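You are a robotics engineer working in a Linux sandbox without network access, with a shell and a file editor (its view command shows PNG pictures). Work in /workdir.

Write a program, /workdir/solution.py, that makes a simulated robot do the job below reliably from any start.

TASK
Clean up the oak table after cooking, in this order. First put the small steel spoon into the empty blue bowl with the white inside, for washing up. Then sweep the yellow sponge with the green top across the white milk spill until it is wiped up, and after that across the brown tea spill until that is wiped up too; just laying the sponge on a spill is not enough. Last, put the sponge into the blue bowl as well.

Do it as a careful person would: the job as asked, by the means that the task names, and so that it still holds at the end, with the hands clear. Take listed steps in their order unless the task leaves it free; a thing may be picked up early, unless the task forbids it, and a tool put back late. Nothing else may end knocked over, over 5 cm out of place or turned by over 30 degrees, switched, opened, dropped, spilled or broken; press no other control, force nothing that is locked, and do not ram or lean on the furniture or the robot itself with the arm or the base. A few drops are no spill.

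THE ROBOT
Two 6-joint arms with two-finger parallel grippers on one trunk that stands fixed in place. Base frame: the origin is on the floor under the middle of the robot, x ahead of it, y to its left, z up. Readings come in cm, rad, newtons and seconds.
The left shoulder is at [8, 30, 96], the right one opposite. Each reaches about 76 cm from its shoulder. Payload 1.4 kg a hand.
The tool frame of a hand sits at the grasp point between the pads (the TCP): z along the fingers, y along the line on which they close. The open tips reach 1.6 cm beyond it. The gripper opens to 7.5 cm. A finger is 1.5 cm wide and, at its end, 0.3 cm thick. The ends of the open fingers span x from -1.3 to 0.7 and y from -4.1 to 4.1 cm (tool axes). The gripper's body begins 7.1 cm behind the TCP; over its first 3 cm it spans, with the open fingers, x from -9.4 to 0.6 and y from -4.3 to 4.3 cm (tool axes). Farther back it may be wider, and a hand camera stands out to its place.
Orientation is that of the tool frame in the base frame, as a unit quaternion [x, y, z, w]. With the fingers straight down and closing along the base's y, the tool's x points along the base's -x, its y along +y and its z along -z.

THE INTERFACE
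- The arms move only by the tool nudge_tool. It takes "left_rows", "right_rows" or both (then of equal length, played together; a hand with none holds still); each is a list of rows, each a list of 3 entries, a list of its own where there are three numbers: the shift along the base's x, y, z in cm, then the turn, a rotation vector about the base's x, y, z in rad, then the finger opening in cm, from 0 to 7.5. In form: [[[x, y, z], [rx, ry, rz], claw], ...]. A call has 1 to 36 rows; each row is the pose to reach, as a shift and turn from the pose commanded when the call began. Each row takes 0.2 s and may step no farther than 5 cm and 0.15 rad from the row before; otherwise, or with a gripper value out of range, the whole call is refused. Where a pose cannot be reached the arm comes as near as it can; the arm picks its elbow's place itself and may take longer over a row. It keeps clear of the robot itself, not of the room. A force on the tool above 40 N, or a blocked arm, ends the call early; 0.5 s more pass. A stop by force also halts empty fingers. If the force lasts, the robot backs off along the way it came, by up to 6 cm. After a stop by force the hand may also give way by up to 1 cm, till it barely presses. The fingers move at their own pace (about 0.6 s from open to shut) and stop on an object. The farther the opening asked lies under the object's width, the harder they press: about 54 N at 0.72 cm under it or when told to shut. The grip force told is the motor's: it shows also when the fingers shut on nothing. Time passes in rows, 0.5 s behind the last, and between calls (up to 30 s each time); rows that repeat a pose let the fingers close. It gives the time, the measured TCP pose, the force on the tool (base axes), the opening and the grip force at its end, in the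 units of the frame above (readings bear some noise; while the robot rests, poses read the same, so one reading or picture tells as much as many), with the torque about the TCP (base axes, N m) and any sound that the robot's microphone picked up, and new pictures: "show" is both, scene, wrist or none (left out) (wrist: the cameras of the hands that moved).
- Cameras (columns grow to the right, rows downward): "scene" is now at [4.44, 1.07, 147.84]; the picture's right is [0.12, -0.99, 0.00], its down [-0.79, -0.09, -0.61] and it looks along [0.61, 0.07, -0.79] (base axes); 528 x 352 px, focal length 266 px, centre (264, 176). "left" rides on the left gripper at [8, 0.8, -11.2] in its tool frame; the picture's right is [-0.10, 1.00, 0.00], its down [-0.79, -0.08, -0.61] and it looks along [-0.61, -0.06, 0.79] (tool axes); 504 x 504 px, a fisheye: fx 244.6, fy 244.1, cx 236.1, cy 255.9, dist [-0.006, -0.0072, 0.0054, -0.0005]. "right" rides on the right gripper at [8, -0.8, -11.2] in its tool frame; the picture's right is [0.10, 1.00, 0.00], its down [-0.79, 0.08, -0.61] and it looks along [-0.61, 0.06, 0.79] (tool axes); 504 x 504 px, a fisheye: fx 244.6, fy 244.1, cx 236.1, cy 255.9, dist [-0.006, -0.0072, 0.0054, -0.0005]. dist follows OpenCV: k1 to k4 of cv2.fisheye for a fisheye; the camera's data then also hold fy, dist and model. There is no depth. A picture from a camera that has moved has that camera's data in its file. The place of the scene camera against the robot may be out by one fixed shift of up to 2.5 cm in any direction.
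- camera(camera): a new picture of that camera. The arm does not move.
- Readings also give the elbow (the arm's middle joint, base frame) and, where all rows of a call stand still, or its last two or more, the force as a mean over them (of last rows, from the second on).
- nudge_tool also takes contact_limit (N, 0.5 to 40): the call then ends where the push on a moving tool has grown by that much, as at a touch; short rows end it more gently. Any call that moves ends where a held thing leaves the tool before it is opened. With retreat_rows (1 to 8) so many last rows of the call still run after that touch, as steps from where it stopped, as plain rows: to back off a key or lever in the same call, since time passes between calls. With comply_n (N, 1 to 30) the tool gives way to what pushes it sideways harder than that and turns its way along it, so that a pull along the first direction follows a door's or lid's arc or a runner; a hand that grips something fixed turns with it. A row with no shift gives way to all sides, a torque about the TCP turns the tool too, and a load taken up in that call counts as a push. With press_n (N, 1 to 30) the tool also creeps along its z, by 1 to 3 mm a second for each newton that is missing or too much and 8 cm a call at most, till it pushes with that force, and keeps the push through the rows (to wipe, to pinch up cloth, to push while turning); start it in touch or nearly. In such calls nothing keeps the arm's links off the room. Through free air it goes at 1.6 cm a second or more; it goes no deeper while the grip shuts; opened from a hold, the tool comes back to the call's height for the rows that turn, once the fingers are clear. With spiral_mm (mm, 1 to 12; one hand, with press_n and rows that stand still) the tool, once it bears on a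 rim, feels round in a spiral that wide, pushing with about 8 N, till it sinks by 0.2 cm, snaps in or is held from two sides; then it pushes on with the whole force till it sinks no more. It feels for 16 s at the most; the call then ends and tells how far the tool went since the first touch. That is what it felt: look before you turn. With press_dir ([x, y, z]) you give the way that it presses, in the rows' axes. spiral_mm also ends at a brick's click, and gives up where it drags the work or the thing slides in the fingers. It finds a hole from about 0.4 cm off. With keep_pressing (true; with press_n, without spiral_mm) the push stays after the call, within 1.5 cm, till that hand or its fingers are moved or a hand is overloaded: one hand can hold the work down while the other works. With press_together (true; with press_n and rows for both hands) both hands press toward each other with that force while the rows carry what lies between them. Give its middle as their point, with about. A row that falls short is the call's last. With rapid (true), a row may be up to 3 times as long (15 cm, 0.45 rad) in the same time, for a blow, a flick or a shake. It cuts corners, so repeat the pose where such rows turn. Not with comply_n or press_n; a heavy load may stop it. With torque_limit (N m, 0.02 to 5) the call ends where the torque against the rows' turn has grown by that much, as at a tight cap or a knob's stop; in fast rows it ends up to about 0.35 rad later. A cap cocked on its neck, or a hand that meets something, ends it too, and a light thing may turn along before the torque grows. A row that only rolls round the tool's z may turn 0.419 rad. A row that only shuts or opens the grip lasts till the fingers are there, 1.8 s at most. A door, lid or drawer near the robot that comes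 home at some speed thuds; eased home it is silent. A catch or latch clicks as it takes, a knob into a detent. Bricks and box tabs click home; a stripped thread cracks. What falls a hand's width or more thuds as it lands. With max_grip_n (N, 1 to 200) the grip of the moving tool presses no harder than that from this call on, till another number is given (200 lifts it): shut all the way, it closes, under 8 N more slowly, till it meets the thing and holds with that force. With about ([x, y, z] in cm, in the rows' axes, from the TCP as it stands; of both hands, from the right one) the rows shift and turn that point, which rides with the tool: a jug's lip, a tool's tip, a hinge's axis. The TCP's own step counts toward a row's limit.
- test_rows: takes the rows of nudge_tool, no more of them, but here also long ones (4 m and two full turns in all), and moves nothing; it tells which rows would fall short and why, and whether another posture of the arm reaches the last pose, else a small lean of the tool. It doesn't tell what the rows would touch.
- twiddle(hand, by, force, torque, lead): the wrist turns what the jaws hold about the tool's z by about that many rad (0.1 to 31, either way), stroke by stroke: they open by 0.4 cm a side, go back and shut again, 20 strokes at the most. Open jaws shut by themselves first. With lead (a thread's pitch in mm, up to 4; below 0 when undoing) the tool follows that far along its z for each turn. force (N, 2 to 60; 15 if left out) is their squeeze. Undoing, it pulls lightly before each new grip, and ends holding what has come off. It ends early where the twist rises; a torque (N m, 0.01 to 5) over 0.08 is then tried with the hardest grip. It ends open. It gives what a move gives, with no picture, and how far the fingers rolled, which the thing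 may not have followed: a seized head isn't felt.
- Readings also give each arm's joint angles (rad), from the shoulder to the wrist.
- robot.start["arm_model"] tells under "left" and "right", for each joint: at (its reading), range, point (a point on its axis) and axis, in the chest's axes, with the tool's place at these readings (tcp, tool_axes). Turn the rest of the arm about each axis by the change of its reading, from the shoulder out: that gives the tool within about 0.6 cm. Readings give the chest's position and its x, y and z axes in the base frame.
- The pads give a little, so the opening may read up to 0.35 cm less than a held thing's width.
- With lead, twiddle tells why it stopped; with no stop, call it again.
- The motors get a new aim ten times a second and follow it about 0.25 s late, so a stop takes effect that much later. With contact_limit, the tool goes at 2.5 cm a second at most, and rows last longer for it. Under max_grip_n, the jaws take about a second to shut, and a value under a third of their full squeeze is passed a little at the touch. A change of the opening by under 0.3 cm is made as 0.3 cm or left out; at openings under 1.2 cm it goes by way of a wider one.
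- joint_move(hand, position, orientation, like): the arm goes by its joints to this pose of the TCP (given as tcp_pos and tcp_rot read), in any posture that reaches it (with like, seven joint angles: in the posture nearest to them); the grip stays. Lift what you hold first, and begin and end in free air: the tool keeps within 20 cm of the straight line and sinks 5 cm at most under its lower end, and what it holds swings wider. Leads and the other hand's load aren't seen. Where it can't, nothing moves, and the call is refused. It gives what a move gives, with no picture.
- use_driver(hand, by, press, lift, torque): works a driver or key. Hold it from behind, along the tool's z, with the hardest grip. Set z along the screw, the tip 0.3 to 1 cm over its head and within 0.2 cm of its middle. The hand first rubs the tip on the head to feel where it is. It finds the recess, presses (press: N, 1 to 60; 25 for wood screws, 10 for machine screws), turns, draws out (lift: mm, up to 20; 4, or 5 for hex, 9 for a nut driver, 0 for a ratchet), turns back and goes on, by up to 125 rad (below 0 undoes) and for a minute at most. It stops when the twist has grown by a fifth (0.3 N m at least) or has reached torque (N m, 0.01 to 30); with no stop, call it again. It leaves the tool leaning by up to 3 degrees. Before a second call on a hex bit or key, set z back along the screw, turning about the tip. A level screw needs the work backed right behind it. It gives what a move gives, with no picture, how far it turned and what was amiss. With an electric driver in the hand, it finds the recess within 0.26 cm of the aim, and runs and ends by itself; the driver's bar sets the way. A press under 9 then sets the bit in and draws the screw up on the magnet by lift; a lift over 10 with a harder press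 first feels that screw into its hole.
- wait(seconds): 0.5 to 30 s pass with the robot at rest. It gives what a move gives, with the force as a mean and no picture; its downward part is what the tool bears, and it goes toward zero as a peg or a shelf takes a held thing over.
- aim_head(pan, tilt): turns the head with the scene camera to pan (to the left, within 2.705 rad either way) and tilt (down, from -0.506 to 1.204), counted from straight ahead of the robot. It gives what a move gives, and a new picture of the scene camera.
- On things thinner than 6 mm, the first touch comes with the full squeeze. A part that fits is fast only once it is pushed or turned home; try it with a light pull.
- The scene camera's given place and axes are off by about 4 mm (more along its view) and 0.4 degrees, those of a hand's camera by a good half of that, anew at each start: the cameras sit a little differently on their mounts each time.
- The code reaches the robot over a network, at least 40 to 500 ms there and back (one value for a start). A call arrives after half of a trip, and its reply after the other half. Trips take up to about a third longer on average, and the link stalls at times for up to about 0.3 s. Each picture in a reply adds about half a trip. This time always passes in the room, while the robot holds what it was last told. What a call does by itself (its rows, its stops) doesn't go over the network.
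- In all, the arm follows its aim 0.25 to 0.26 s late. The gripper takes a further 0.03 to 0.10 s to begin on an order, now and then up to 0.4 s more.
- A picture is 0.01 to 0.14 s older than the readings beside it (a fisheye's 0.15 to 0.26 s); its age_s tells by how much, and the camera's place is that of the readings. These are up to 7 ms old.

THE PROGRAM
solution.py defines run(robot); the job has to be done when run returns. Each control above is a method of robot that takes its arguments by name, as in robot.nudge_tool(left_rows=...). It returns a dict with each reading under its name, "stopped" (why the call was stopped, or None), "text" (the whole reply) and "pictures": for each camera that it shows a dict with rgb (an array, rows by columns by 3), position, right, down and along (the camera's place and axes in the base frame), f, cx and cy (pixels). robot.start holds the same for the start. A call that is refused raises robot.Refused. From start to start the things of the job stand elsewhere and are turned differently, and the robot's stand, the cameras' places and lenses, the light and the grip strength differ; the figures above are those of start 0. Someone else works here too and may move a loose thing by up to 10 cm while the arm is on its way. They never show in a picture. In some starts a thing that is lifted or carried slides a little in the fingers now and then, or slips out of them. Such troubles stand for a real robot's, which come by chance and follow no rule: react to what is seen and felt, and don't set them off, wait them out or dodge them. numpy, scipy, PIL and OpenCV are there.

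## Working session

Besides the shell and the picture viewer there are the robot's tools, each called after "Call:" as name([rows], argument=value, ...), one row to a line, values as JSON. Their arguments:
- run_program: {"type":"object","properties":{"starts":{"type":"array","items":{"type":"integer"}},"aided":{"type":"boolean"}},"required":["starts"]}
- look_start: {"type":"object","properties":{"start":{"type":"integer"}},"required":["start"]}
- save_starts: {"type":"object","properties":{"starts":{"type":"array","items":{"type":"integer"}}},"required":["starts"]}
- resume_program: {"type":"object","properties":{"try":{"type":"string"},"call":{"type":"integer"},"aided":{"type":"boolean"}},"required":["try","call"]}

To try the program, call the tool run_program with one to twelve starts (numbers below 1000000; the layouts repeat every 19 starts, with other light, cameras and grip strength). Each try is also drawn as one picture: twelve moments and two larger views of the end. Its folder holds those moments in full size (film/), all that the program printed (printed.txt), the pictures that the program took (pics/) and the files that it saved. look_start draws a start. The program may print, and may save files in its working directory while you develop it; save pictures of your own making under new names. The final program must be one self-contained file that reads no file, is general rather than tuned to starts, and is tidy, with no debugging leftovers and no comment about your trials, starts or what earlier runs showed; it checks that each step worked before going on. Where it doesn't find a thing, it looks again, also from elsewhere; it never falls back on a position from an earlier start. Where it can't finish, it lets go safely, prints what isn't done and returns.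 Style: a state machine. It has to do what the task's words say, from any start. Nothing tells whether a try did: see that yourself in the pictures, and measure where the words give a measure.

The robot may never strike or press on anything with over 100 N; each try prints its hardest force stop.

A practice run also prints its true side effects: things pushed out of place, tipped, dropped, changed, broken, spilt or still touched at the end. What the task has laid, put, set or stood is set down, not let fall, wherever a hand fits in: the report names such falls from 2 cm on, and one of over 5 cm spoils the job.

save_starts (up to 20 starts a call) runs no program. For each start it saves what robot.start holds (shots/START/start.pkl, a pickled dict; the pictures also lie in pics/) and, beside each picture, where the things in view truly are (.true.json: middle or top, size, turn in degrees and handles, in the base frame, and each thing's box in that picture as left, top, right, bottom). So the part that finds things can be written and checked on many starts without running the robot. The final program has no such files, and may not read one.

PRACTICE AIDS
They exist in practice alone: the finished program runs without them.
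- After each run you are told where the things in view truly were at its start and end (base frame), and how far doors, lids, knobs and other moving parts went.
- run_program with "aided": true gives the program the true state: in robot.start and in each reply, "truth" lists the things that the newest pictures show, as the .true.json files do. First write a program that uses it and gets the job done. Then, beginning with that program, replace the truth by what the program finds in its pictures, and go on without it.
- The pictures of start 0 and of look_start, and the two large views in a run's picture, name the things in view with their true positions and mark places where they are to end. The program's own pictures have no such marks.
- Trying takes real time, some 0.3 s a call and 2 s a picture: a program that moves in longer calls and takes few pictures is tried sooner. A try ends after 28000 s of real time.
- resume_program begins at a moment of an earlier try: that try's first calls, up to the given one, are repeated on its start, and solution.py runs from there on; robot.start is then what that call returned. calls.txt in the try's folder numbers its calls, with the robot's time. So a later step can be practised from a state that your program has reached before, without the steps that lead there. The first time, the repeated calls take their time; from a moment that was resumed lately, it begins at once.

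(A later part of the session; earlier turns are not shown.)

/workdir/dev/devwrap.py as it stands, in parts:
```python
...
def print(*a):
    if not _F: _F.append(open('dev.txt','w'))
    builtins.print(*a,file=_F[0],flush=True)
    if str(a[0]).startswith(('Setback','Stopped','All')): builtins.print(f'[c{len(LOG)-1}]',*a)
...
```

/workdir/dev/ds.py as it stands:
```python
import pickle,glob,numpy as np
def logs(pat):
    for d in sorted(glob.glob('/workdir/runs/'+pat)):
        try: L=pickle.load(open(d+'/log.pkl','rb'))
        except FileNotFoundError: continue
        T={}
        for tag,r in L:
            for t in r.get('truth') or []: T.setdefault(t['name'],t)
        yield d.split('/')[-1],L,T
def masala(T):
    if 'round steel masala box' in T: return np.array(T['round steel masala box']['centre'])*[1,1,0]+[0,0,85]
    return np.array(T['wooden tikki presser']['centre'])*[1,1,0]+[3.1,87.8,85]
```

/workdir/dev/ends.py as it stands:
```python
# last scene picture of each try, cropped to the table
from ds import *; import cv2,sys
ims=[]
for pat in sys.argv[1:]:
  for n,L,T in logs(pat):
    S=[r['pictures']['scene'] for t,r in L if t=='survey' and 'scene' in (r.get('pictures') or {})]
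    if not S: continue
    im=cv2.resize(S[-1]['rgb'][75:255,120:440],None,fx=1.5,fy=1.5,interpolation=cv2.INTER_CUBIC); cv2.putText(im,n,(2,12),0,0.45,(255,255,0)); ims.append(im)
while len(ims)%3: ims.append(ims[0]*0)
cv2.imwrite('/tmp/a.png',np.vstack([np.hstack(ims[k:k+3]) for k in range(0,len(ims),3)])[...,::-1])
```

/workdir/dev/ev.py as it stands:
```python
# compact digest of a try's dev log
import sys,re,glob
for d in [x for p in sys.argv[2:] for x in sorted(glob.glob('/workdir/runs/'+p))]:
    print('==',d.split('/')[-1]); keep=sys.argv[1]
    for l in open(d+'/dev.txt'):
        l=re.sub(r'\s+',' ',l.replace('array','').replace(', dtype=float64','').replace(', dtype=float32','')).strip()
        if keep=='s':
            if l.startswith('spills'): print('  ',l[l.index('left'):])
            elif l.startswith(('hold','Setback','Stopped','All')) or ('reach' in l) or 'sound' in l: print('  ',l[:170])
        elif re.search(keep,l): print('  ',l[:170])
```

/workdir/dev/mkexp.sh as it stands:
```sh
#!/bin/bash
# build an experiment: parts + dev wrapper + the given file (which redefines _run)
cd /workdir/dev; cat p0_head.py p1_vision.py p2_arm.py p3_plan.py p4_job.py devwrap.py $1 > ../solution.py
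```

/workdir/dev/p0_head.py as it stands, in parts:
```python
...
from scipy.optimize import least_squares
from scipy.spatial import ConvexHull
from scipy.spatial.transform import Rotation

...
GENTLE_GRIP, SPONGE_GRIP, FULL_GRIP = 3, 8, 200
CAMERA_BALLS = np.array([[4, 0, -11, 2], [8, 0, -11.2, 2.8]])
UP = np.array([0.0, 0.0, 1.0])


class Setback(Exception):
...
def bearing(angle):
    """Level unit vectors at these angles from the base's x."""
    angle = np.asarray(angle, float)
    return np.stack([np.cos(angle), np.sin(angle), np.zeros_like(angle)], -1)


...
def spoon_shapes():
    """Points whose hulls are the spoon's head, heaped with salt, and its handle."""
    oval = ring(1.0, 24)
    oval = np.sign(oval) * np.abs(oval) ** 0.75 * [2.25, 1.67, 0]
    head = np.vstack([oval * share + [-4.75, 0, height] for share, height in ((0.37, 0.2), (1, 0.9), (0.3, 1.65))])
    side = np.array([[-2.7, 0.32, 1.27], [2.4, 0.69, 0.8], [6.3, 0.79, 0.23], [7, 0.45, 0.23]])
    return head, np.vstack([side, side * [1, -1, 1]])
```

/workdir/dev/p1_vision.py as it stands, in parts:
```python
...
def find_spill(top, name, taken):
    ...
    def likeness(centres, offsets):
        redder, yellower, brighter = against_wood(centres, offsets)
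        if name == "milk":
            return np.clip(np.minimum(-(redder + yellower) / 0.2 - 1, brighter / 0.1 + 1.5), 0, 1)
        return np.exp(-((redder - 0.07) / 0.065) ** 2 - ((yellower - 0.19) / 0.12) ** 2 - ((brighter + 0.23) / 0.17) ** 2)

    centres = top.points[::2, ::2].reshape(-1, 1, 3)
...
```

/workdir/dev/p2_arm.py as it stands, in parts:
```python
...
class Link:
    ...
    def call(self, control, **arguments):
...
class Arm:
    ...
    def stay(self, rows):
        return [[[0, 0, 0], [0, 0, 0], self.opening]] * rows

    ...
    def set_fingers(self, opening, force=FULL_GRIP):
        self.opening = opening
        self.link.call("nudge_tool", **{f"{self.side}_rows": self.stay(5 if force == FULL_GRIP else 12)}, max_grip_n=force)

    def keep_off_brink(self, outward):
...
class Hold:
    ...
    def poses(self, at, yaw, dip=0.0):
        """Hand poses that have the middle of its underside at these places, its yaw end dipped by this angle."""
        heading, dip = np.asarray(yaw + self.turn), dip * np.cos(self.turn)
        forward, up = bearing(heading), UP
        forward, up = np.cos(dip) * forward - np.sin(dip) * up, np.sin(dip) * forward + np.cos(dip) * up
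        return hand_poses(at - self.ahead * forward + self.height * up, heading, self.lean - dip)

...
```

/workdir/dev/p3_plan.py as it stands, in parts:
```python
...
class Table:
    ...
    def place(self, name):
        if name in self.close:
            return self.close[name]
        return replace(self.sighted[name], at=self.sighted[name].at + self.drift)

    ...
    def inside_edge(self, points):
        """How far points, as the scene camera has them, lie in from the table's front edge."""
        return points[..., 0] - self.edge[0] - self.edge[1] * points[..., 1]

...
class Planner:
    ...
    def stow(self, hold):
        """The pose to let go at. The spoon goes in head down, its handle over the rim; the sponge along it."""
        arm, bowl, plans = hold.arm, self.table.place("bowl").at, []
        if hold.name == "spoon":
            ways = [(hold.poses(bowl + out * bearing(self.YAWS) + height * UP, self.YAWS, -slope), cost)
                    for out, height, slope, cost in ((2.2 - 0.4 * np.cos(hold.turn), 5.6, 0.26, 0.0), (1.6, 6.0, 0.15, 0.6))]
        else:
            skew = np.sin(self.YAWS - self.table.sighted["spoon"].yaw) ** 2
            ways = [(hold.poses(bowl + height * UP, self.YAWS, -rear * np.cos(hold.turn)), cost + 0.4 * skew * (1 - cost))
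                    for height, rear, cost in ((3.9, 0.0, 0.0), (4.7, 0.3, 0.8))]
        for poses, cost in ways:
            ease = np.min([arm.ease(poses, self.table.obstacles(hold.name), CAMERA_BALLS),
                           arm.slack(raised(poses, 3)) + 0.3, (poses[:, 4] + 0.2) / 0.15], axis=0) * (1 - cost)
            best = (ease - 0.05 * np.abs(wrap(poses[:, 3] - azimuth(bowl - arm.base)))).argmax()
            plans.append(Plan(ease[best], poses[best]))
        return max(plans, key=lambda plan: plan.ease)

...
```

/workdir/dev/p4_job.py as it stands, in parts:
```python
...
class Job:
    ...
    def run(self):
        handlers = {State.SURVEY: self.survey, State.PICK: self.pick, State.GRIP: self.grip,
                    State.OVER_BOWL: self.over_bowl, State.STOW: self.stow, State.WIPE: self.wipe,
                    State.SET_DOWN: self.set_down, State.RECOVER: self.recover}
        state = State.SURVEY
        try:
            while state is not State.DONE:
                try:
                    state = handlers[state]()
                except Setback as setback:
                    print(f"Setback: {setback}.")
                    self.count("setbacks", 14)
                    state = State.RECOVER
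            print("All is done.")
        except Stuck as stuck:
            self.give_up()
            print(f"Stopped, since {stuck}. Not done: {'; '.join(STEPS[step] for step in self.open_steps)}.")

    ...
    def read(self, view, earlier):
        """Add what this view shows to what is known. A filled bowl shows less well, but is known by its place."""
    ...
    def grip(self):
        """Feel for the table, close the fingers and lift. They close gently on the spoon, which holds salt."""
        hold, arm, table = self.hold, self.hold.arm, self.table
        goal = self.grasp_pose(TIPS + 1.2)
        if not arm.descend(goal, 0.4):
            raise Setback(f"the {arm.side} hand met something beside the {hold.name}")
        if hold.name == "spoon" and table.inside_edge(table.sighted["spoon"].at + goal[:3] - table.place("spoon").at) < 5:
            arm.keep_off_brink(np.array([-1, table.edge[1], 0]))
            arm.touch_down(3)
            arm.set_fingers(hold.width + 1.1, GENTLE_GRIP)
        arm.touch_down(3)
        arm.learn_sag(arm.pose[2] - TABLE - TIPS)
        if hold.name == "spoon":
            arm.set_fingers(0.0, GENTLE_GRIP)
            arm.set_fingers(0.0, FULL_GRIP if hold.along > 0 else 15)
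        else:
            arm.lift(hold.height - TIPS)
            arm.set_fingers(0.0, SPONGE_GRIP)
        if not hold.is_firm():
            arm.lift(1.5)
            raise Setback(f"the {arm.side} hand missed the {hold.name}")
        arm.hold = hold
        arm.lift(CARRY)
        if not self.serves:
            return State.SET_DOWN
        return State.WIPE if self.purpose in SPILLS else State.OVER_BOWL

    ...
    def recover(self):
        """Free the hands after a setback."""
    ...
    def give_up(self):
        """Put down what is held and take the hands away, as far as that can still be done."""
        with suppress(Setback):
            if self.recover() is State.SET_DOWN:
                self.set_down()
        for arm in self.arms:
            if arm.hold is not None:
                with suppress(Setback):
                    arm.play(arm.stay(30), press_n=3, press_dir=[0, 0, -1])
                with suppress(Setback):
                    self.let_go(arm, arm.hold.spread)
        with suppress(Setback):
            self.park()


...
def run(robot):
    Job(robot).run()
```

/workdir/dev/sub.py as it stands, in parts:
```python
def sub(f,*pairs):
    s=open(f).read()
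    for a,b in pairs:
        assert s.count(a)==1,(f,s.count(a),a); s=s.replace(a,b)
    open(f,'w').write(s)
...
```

```bash
cd /workdir/dev; cat > e.py <<'E'
exec(open('sub.py').read())
sub('p0_head.py',
('from scipy.spatial import ConvexHull\n','from scipy.spatial import ConvexHull, QhullError\n'),
('''UP = np.array([0.0, 0.0, 1.0])
''','''UP = np.array([0.0, 0.0, 1.0])
FAILED_FITS = (ValueError, IndexError, QhullError)      # what a fit raises when it has too little to go by
'''),
('''    head = np.vstack([oval * share + [-4.75, 0, height] for share, height in ((0.37, 0.2), (1, 0.9), (0.3, 1.65))])
''','''    layers = (0.37, 0.2), (1.0, 0.9), (0.3, 1.65)
    head = np.vstack([oval * share + [-4.75, 0, height] for share, height in layers])
'''),
('''    return head, np.vstack([side, side * [1, -1, 1]])
''','''    return head, np.vstack([side, side * [1, -1, 1]])


'''))
sub('p1_vision.py',
('''        return np.exp(-((redder - 0.07) / 0.065) ** 2 - ((yellower - 0.19) / 0.12) ** 2 - ((brighter + 0.23) / 0.17) ** 2)
''','''        misses = (redder - 0.07) / 0.065, (yellower - 0.19) / 0.12, (brighter + 0.23) / 0.17
        return np.exp(-sum(miss ** 2 for miss in misses))
'''))
sub('p2_arm.py',
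('''        self.link.call("nudge_tool", **{f"{self.side}_rows": self.stay(5 if force == FULL_GRIP else 12)}, max_grip_n=force)
''','''        rows = self.stay(5 if force == FULL_GRIP else 12)
        self.link.call("nudge_tool", **{f"{self.side}_rows": rows}, max_grip_n=force)
'''))
sub('p3_plan.py',
('''            ways = [(hold.poses(bowl + out * bearing(self.YAWS) + height * UP, self.YAWS, -slope), cost)
                    for out, height, slope, cost in ((2.2 - 0.4 * np.cos(hold.turn), 5.6, 0.26, 0.0), (1.6, 6.0, 0.15, 0.6))]
''','''            steep, shallow = (2.2 - 0.4 * np.cos(hold.turn), 5.6, 0.26, 0.0), (1.6, 6.0, 0.15, 0.6)
            ways = [(hold.poses(bowl + out * bearing(self.YAWS) + height * UP, self.YAWS, -slope), cost)
                    for out, height, slope, cost in (steep, shallow)]
'''),
('''            skew = np.sin(self.YAWS - self.table.sighted["spoon"].yaw) ** 2
            ways = [(hold.poses(bowl + height * UP, self.YAWS, -rear * np.cos(hold.turn)), cost + 0.4 * skew * (1 - cost))
                    for height, rear, cost in ((3.9, 0.0, 0.0), (4.7, 0.3, 0.8))]
''','''            askew = 0.4 * np.sin(self.YAWS - self.table.sighted["spoon"].yaw) ** 2
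            level, tilted = (3.9, 0.0, 0.0), (4.7, 0.3, 0.8)
            ways = [(hold.poses(bowl + height * UP, self.YAWS, -slope * np.cos(hold.turn)), cost + askew * (1 - cost))
                    for height, slope, cost in (level, tilted)]
'''))
sub('p4_job.py',
('''        if hold.name == "spoon" and table.inside_edge(table.sighted["spoon"].at + goal[:3] - table.place("spoon").at) < 5:
''','''        as_sighted = goal[:3] + table.sighted[hold.name].at - table.place(hold.name).at
        if hold.name == "spoon" and table.inside_edge(as_sighted) < 5:
'''),
('''                except Setback as setback:
                    print''','''                except (Setback, *FAILED_FITS) as setback:
                    print'''),
('''        with suppress(Setback):
            if self.recover()''','''        with suppress(Setback, *FAILED_FITS):
            if self.recover()'''))
E
python3 e.py; ./build.sh final; awk 'length>120{print FILENAME":"FNR": "length}' ../solution.py
cat > x1.py <<'E'
# beliefs are shifted as if someone had moved things after the survey
def _run(robot):
    j=Job(robot); rng=np.random.default_rng(int(abs(robot.start['left_tcp_pos'][0])*100+abs(robot.start['right_tcp_pos'][1])*1000))
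    sv=j.survey; done=set()
    def shift(name,d,turn=0):
        t=j.table.sighted[name]; a=rng.uniform(-np.pi,np.pi)
        t.at=t.at+d*bearing(a); t.yaw+=turn; print('SHIFT',name,d*bearing(a)[:2])
    ch=j.planner.choose
    def choose(name,step):
        if step not in done:
            done.add(step)
            if step=='spoon': shift('bowl',rng.uniform(6,10))
            if step=='milk': shift('sponge',rng.uniform(6,10),rng.uniform(-.4,.4))
            if step=='sponge': shift('bowl',rng.uniform(6,10))
        return ch(name,step)
    j.planner.choose=choose
    j.run()
E
./mkexp.sh x1.py
```

```text
1316 ../solution.py
```

Call:
run_program(starts=[57,58,59,60,61,62,63,64], aided=true)

```text
start 57: the program ran to its end; ended at 355 s after 169 calls; force stops 0; side effects: none; picture: runs/021_start57/film.png
truly, at the start (base frame, cm): steel spice spoon middle [43.5, 3.7, 85.6], turned 16.0 degrees; cereal bowl middle [50.5, -25.2, 88.4], turned -78.0 degrees; sponge middle [48.3, 24.6, 86.6]; salt cup middle [70.6, 45.2, 86.8], turned -90.0 degrees; red chilli powder cup middle [74.0, 38.3, 86.8], turned -90.0 degrees; round steel masala box middle [76.1, 44.3, 86.7], turned -90.0 degrees; turmeric cup middle [74.8, 51.1, 86.8], turned -90.0 degrees; coriander powder cup middle [80.7, 39.6, 86.8], turned -90.0 degrees; dry mango powder cup middle [80.6, 47.0, 86.8], turned -90.0 degrees; wooden tikki presser middle [73.0, -43.5, 90.8], turned -90.0 degrees
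truly, at the end (base frame, cm): steel spice spoon middle [53.2, -24.6, 89.6], turned 15.0 degrees; cereal bowl middle [50.5, -25.2, 88.4], turned -78.0 degrees; sponge middle [50.4, -25.2, 90.4]
truly, parts that move: hob's higher key slides from 0 (shut) to 2 (open) mm: -0 at the start, -0 to -0 on the way, -0 at the end
[c18] Setback: the right hand does not see the bowl as it was.
[c169] All is done.

start 58: the program ran to its end; ended at 275 s after 146 calls; force stops 0; side effects: none; picture: runs/021_start58/film.png
truly, at the start (base frame, cm): steel spice spoon middle [42.8, -6.2, 85.6], turned -39.0 degrees; cereal bowl middle [51.2, -28.6, 88.4], turned -109.0 degrees; sponge middle [33.8, 10.6, 86.6]; salt cup middle [60.6, 40.2, 86.8], turned -90.0 degrees; red chilli powder cup middle [64.0, 33.3, 86.8], turned -90.0 degrees; round steel masala box middle [66.1, 39.3, 86.7], turned -90.0 degrees; turmeric cup middle [64.8, 46.1, 86.8], turned -90.0 degrees; coriander powder cup middle [70.7, 34.6, 86.8], turned -90.0 degrees; dry mango powder cup middle [70.6, 42.0, 86.8], turned -90.0 degrees; wooden tikki presser middle [63.0, -48.5, 90.8], turned -90.0 degrees; long dried red chilli middle [68.9, -26.5, 85.5], turned -90.0 degrees; hob's higher key middle [75.0, 57.5, 90.8], slid to -0.0 (shut 0.0, open 0.2)
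truly, at the end (base frame, cm): steel spice spoon middle [54.3, -28.4, 89.6], turned 8.0 degrees; cereal bowl middle [51.2, -28.6, 88.4], turned -109.0 degrees; sponge middle [51.3, -28.6, 90.3]; salt cup middle [60.6, 40.2, 86.8], turned -90.0 degrees; wooden tikki presser middle [63.0, -48.5, 90.8], turned -90.0 degrees; turmeric cup middle [64.8, 46.1, 86.8], turned -90.0 degrees; red chilli powder cup middle [64.0, 33.3, 86.8], turned -90.0 degrees; round steel masala box middle [66.1, 39.3, 86.7], turned -90.0 degrees
truly, parts that move: hob's higher key slides from 0 (shut) to 2 (open) mm: -0 at the start, -0 to -0 on the way, -0 at the end; hob's lower key slides from 0 (shut) to 2 (open) mm: -0 at the start, -0 to -0 on the way, -0 at the end
[c146] All is done.

start 59: the program ran to its end; ended at 309 s after 150 calls; force stops 0; side effects: none; picture: runs/021_start59/film.png
truly, at the start (base frame, cm): steel spice spoon middle [42.7, -1.5, 85.6], turned -88.0 degrees; cereal bowl middle [54.5, -30.2, 88.4], turned 159.0 degrees; sponge middle [44.7, 24.4, 86.6]; wooden tikki presser middle [73.0, -43.5, 90.8], turned -90.0 degrees; long dried red chilli middle [78.9, -21.5, 85.5], turned -90.0 degrees; salt cup middle [70.6, 45.2, 86.8], turned -90.0 degrees; red chilli powder cup middle [74.0, 38.3, 86.8], turned -90.0 degrees
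truly, at the end (base frame, cm): steel spice spoon middle [51.5, -30.1, 89.6], turned -178.0 degrees; cereal bowl middle [54.5, -30.2, 88.4], turned 159.0 degrees; sponge middle [55.1, -30.1, 90.6]
[c150] All is done.

start 60: the program ran to its end; ended at 320 s after 167 calls; force stops 0; side effects: none; picture: runs/021_start60/film.png
truly, at the start (base frame, cm): steel spice spoon middle [50.9, -16.4, 85.6], turned -53.0 degrees; cereal bowl middle [51.2, -34.6, 88.4], turned -33.0 degrees; sponge middle [44.0, 5.8, 86.6]; salt cup middle [65.6, 40.2, 86.8], turned -90.0 degrees; red chilli powder cup middle [69.0, 33.3, 86.8], turned -90.0 degrees; round steel masala box middle [71.1, 39.3, 86.7], turned -90.0 degrees; turmeric cup middle [69.8, 46.1, 86.8], turned -90.0 degrees; coriander powder cup middle [75.7, 34.6, 86.8], turned -90.0 degrees; dry mango powder cup middle [75.6, 42.0, 86.8], turned -90.0 degrees; wooden tikki presser middle [68.0, -48.5, 90.8], turned -90.0 degrees; long dried red chilli middle [73.9, -26.5, 85.5], turned -90.0 degrees
truly, at the end (base frame, cm): steel spice spoon middle [54.1, -35.3, 89.6], turned -13.0 degrees; cereal bowl middle [51.2, -34.6, 88.4], turned -33.0 degrees; sponge middle [51.3, -34.6, 90.3]; salt cup middle [65.6, 40.2, 86.8], turned -90.0 degrees; wooden tikki presser middle [68.0, -48.5, 90.8], turned -90.0 degrees
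[c167] All is done.

start 61: the program ran to its end; ended at 290 s after 150 calls; force stops 0; side effects: none; picture: runs/021_start61/film.png
truly, at the start (base frame, cm): steel spice spoon middle [38.1, -3.8, 85.6], turned -100.0 degrees; cereal bowl middle [51.9, -22.2, 88.4], turned -80.0 degrees; sponge middle [43.1, 15.6, 86.6]; salt cup middle [65.6, 45.2, 86.8], turned -90.0 degrees; red chilli powder cup middle [69.0, 38.3, 86.8], turned -90.0 degrees; round steel masala box middle [71.1, 44.3, 86.7], turned -90.0 degrees; turmeric cup middle [69.8, 51.1, 86.8], turned -90.0 degrees; coriander powder cup middle [75.7, 39.6, 86.8], turned -90.0 degrees; wooden tikki presser middle [68.0, -43.5, 90.8], turned -90.0 degrees; dry mango powder cup middle [75.6, 47.0, 86.8], turned -90.0 degrees; long dried red chilli middle [73.9, -21.5, 85.5], turned -90.0 degrees
truly, at the end (base frame, cm): steel spice spoon middle [49.3, -22.7, 89.5], turned -170.0 degrees; cereal bowl middle [52.0, -22.2, 88.4], turned -81.0 degrees; sponge middle [52.6, -21.6, 90.7]; salt cup middle [65.6, 45.2, 86.8], turned -90.0 degrees; wooden tikki presser middle [68.0, -43.5, 90.8], turned -90.0 degrees
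[c150] All is done.

start 62: the program ran to its end; ended at 351 s after 175 calls; force stops 0; side effects: none; picture: runs/021_start62/film.png
truly, at the start (base frame, cm): steel spice spoon middle [44.3, -17.2, 85.6], turned 145.0 degrees; cereal bowl middle [58.0, -35.8, 88.4], turned -55.0 degrees; sponge middle [40.1, 5.9, 86.6]; salt cup middle [65.6, 35.2, 86.8], turned -90.0 degrees; red chilli powder cup middle [69.0, 28.3, 86.8], turned -90.0 degrees; round steel masala box middle [71.1, 34.3, 86.7], turned -90.0 degrees; turmeric cup middle [69.8, 41.1, 86.8], turned -90.0 degrees; long dried red chilli middle [73.9, -31.5, 85.5], turned -90.0 degrees; coriander powder cup middle [75.7, 29.6, 86.8], turned -90.0 degrees; dry mango powder cup middle [75.6, 37.0, 86.8], turned -90.0 degrees; wooden tikki presser middle [68.0, -53.5, 90.8], turned -90.0 degrees
truly, at the end (base frame, cm): steel spice spoon middle [55.3, -35.6, 89.5], turned 174.0 degrees; cereal bowl middle [58.0, -35.8, 88.4], turned -55.0 degrees; sponge middle [58.7, -35.7, 90.6]; salt cup middle [65.6, 35.2, 86.8], turned -90.0 degrees; wooden tikki presser middle [68.0, -53.5, 90.8], turned -90.0 degrees
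[c175] All is done.

start 63: the program ran to its end; ended at 377 s after 186 calls; force stops 0; side effects: none; picture: runs/021_start63/film.png
truly, at the start (base frame, cm): steel spice spoon middle [39.1, -7.1, 85.6], turned -85.0 degrees; cereal bowl middle [55.9, -34.7, 88.4], turned -158.0 degrees; sponge middle [50.7, 5.2, 86.6]; salt cup middle [70.6, 40.2, 86.8], turned -90.0 degrees; red chilli powder cup middle [74.0, 33.3, 86.8], turned -90.0 degrees; round steel masala box middle [76.1, 39.3, 86.7], turned -90.0 degrees; wooden tikki presser middle [73.0, -48.5, 90.8], turned -90.0 degrees; long dried red chilli middle [78.9, -26.5, 85.5], turned -90.0 degrees; turmeric cup middle [74.8, 46.1, 86.8], turned -90.0 degrees; coriander powder cup middle [80.7, 34.6, 86.8], turned -90.0 degrees; dry mango powder cup middle [80.6, 42.0, 86.8], turned -90.0 degrees
truly, at the end (base frame, cm): steel spice spoon middle [53.0, -34.1, 89.6], turned 170.0 degrees; cereal bowl middle [55.9, -34.7, 88.4], turned -158.0 degrees; sponge middle [56.9, -34.5, 90.9]
[c186] All is done.

start 64: the program ran to its end; ended at 327 s after 173 calls; force stops 0; side effects: none; picture: runs/021_start64/film.png
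truly, at the start (base frame, cm): steel spice spoon middle [33.6, -15.2, 85.6], turned -82.0 degrees; cereal bowl middle [49.5, -13.8, 88.4], turned 71.0 degrees; sponge middle [40.4, 10.6, 86.6]; red chilli powder cup middle [64.0, 38.3, 86.8], turned -90.0 degrees; salt cup middle [60.6, 45.2, 86.8], turned -90.0 degrees; wooden tikki presser middle [63.0, -43.5, 90.8], turned -90.0 degrees; long dried red chilli middle [68.9, -21.5, 85.5], turned -90.0 degrees; round steel masala box middle [66.1, 44.3, 86.7], turned -90.0 degrees; coriander powder cup middle [70.7, 39.6, 86.8], turned -90.0 degrees; turmeric cup middle [64.8, 51.1, 86.8], turned -90.0 degrees; dry mango powder cup middle [70.6, 47.0, 86.8], turned -90.0 degrees; round wooden board middle [68.0, -61.0, 86.0], turned -70.0 degrees; curled dried red chilli middle [79.3, -21.4, 85.7], turned -90.0 degrees; boiled round knobbed arbi middle [77.5, 9.2, 88.4]; leaf-shaped steel bowl middle [78.0, 9.8, 87.6], turned -90.0 degrees; boiled oval cream arbi middle [80.3, 13.4, 87.1]
truly, at the end (base frame, cm): steel spice spoon middle [47.0, -15.1, 89.5], turned -156.0 degrees; cereal bowl middle [49.5, -13.8, 88.4], turned 71.0 degrees; sponge middle [49.9, -13.9, 90.4]; salt cup middle [60.6, 45.2, 86.8], turned -90.0 degrees; wooden tikki presser middle [63.0, -43.5, 90.8], turned -90.0 degrees; red chilli powder cup middle [64.0, 38.3, 86.8], turned -90.0 degrees; turmeric cup middle [64.8, 51.1, 86.8], turned -90.0 degrees; round steel masala box middle [66.1, 44.3, 86.7], turned -90.0 degrees
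[c173] All is done.
```

```bash
cd /workdir/dev; python3 ev.py 'SHIFT|Setback|look c.*(bowl|sponge) moved ([3-9]|1[0-9])' '021*' | cut -c1-110; python3 ends.py '021*'
```

```text
== 021_start57
   SHIFT bowl [0.66 6.74]
   Setback: the right hand does not see the bowl as it was.
   SHIFT sponge [3.31 7.34]
   look c56 sponge moved 8.4 err [0.04 0.11] z86.6
   SHIFT bowl [-2.27 -7.3 ]
   look c156 bowl moved 8.2 err [ 1.17 -0.19] z88.4
== 021_start58
   SHIFT bowl [-5.24 -4.05]
   look c18 bowl moved 6.5 err [ 0.12 -0.15] z88.4
   SHIFT sponge [-6.09 5.24]
   look c33 sponge moved 8.3 err [-0.16 0.16] z86.6
   SHIFT bowl [-8.47 0.62]
   look c133 bowl moved 9.3 err [-0.22 -1. ] z88.4
== 021_start59
   SHIFT bowl [ 4.85 -4.44]
   look c20 bowl moved 5.5 err [0.25 0.3 ] z88.4
   SHIFT sponge [ 5.97 -0.85]
   look c35 sponge moved 6.1 err [-0.54 -0.23] z86.6
   SHIFT bowl [-6.42 0.84]
   look c137 bowl moved 7.5 err [0.06 0.09] z88.4
== 021_start60
   SHIFT bowl [2.26 6.89]
   SHIFT sponge [7.13 3.45]
   look c52 sponge moved 8.0 err [0.33 0.86] z86.6
   SHIFT bowl [-4.09 -5.43]
   look c154 bowl moved 6.9 err [ 0.07 -0.52] z88.4
== 021_start61
   SHIFT bowl [4.93 3.46]
   look c19 bowl moved 5.9 err [-0.14 0.21] z88.4
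   SHIFT sponge [5.35 5.29]
   look c34 sponge moved 7.4 err [0.1 1.05] z86.6
   SHIFT bowl [ 6.19 -7.41]
   look c138 bowl moved 7.1 err [ 0.35 -0.22] z88.4
== 021_start62
   SHIFT bowl [0.08 8.45]
   look c19 bowl moved 8.3 err [ 0.02 -0.28] z88.4
   SHIFT sponge [3.6 5.22]
   look c34 sponge moved 5.2 err [-0.02 0.61] z86.6
   SHIFT bowl [-9.91 -0.43]
== 021_start63
   SHIFT bowl [-5.28 -8.21]
   look c21 bowl moved 10.5 err [-0.51 0.49] z88.4
   SHIFT sponge [-7.39 -4.55]
   look c36 sponge moved 9.5 err [-0. 0.48] z86.6
   SHIFT bowl [ 3.88 -6.58]
   look c171 bowl moved 4.5 err [ 1.48 -2.56] z88.4
   look c173 bowl moved 3.0 err [-0.2 -0.04] z88.4
== 021_start64
   SHIFT bowl [-6.53 2.08]
   look c17 bowl moved 8.0 err [ 0.05 -1.49] z88.4
   SHIFT sponge [-8.93 2.98]
   look c32 sponge moved 9.0 err [-0.58 0.76] z86.6
   SHIFT bowl [-3.7 6.4]
```

View /tmp/a.png

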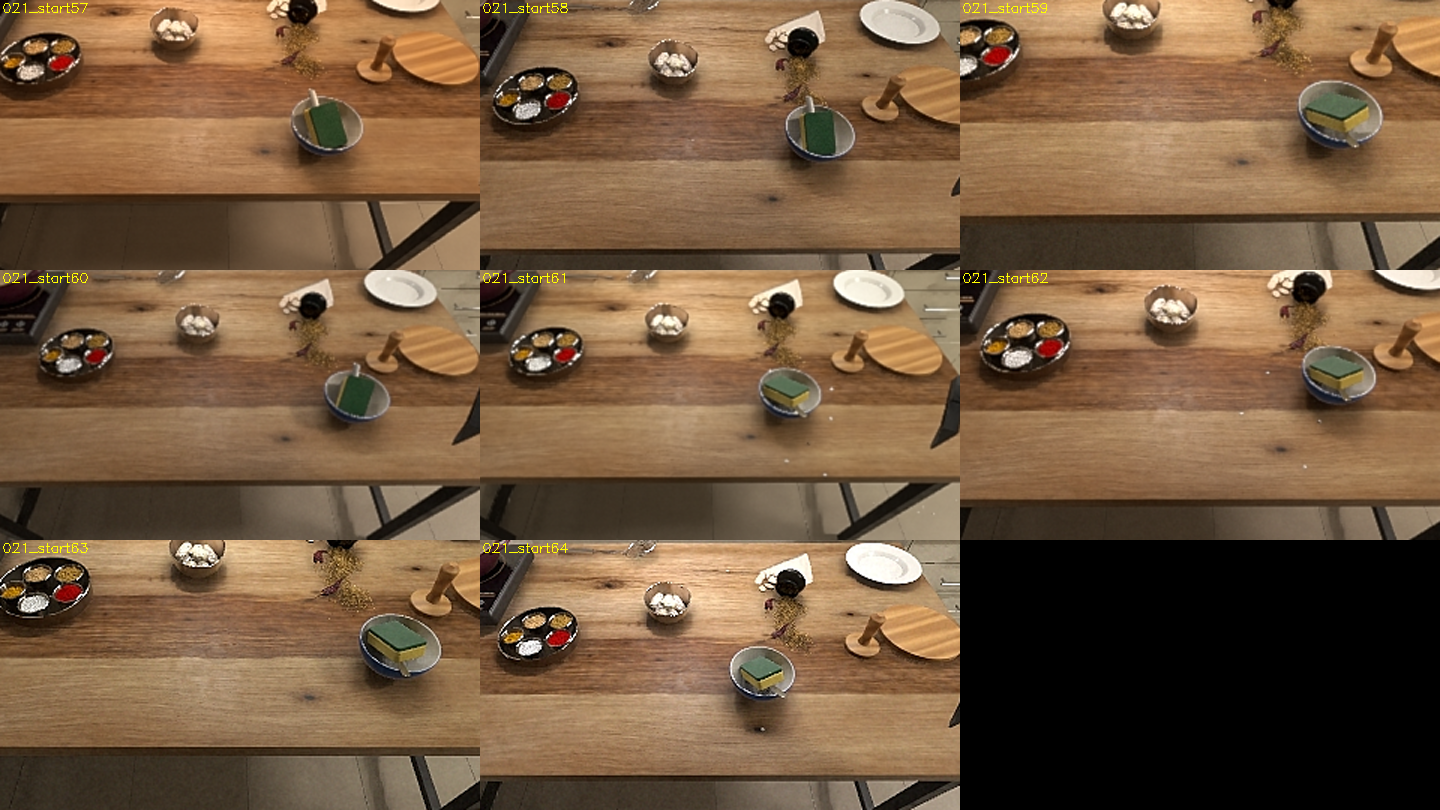

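```bash
cd /workdir/dev; cat > t31.py <<'E'
from ds import *; import cv2,sys
rows=[]
for pat in sys.argv[1:]:
  for n,L,T in logs(pat):
    S=[(k,r['pictures']['scene']) for k,(t,r) in enumerate(L) if t=='survey' and 'scene' in (r.get('pictures') or {})]
    ims=[]
    for k,p in [S[0],S[1],S[-2],S[-1]]:
        im=cv2.resize(p['rgb'][110:245,215:405],None,fx=2,fy=2,interpolation=cv2.INTER_CUBIC); cv2.putText(im,f'{n} c{k}',(2,12),0,0.45,(255,255,0)); ims.append(im)
    rows.append(np.hstack(ims))
cv2.imwrite('/tmp/a.png',np.vstack(rows)[...,::-1])
E
python3 t31.py 021_start61 021_start62 021_start64
```

```text
(no output)
```

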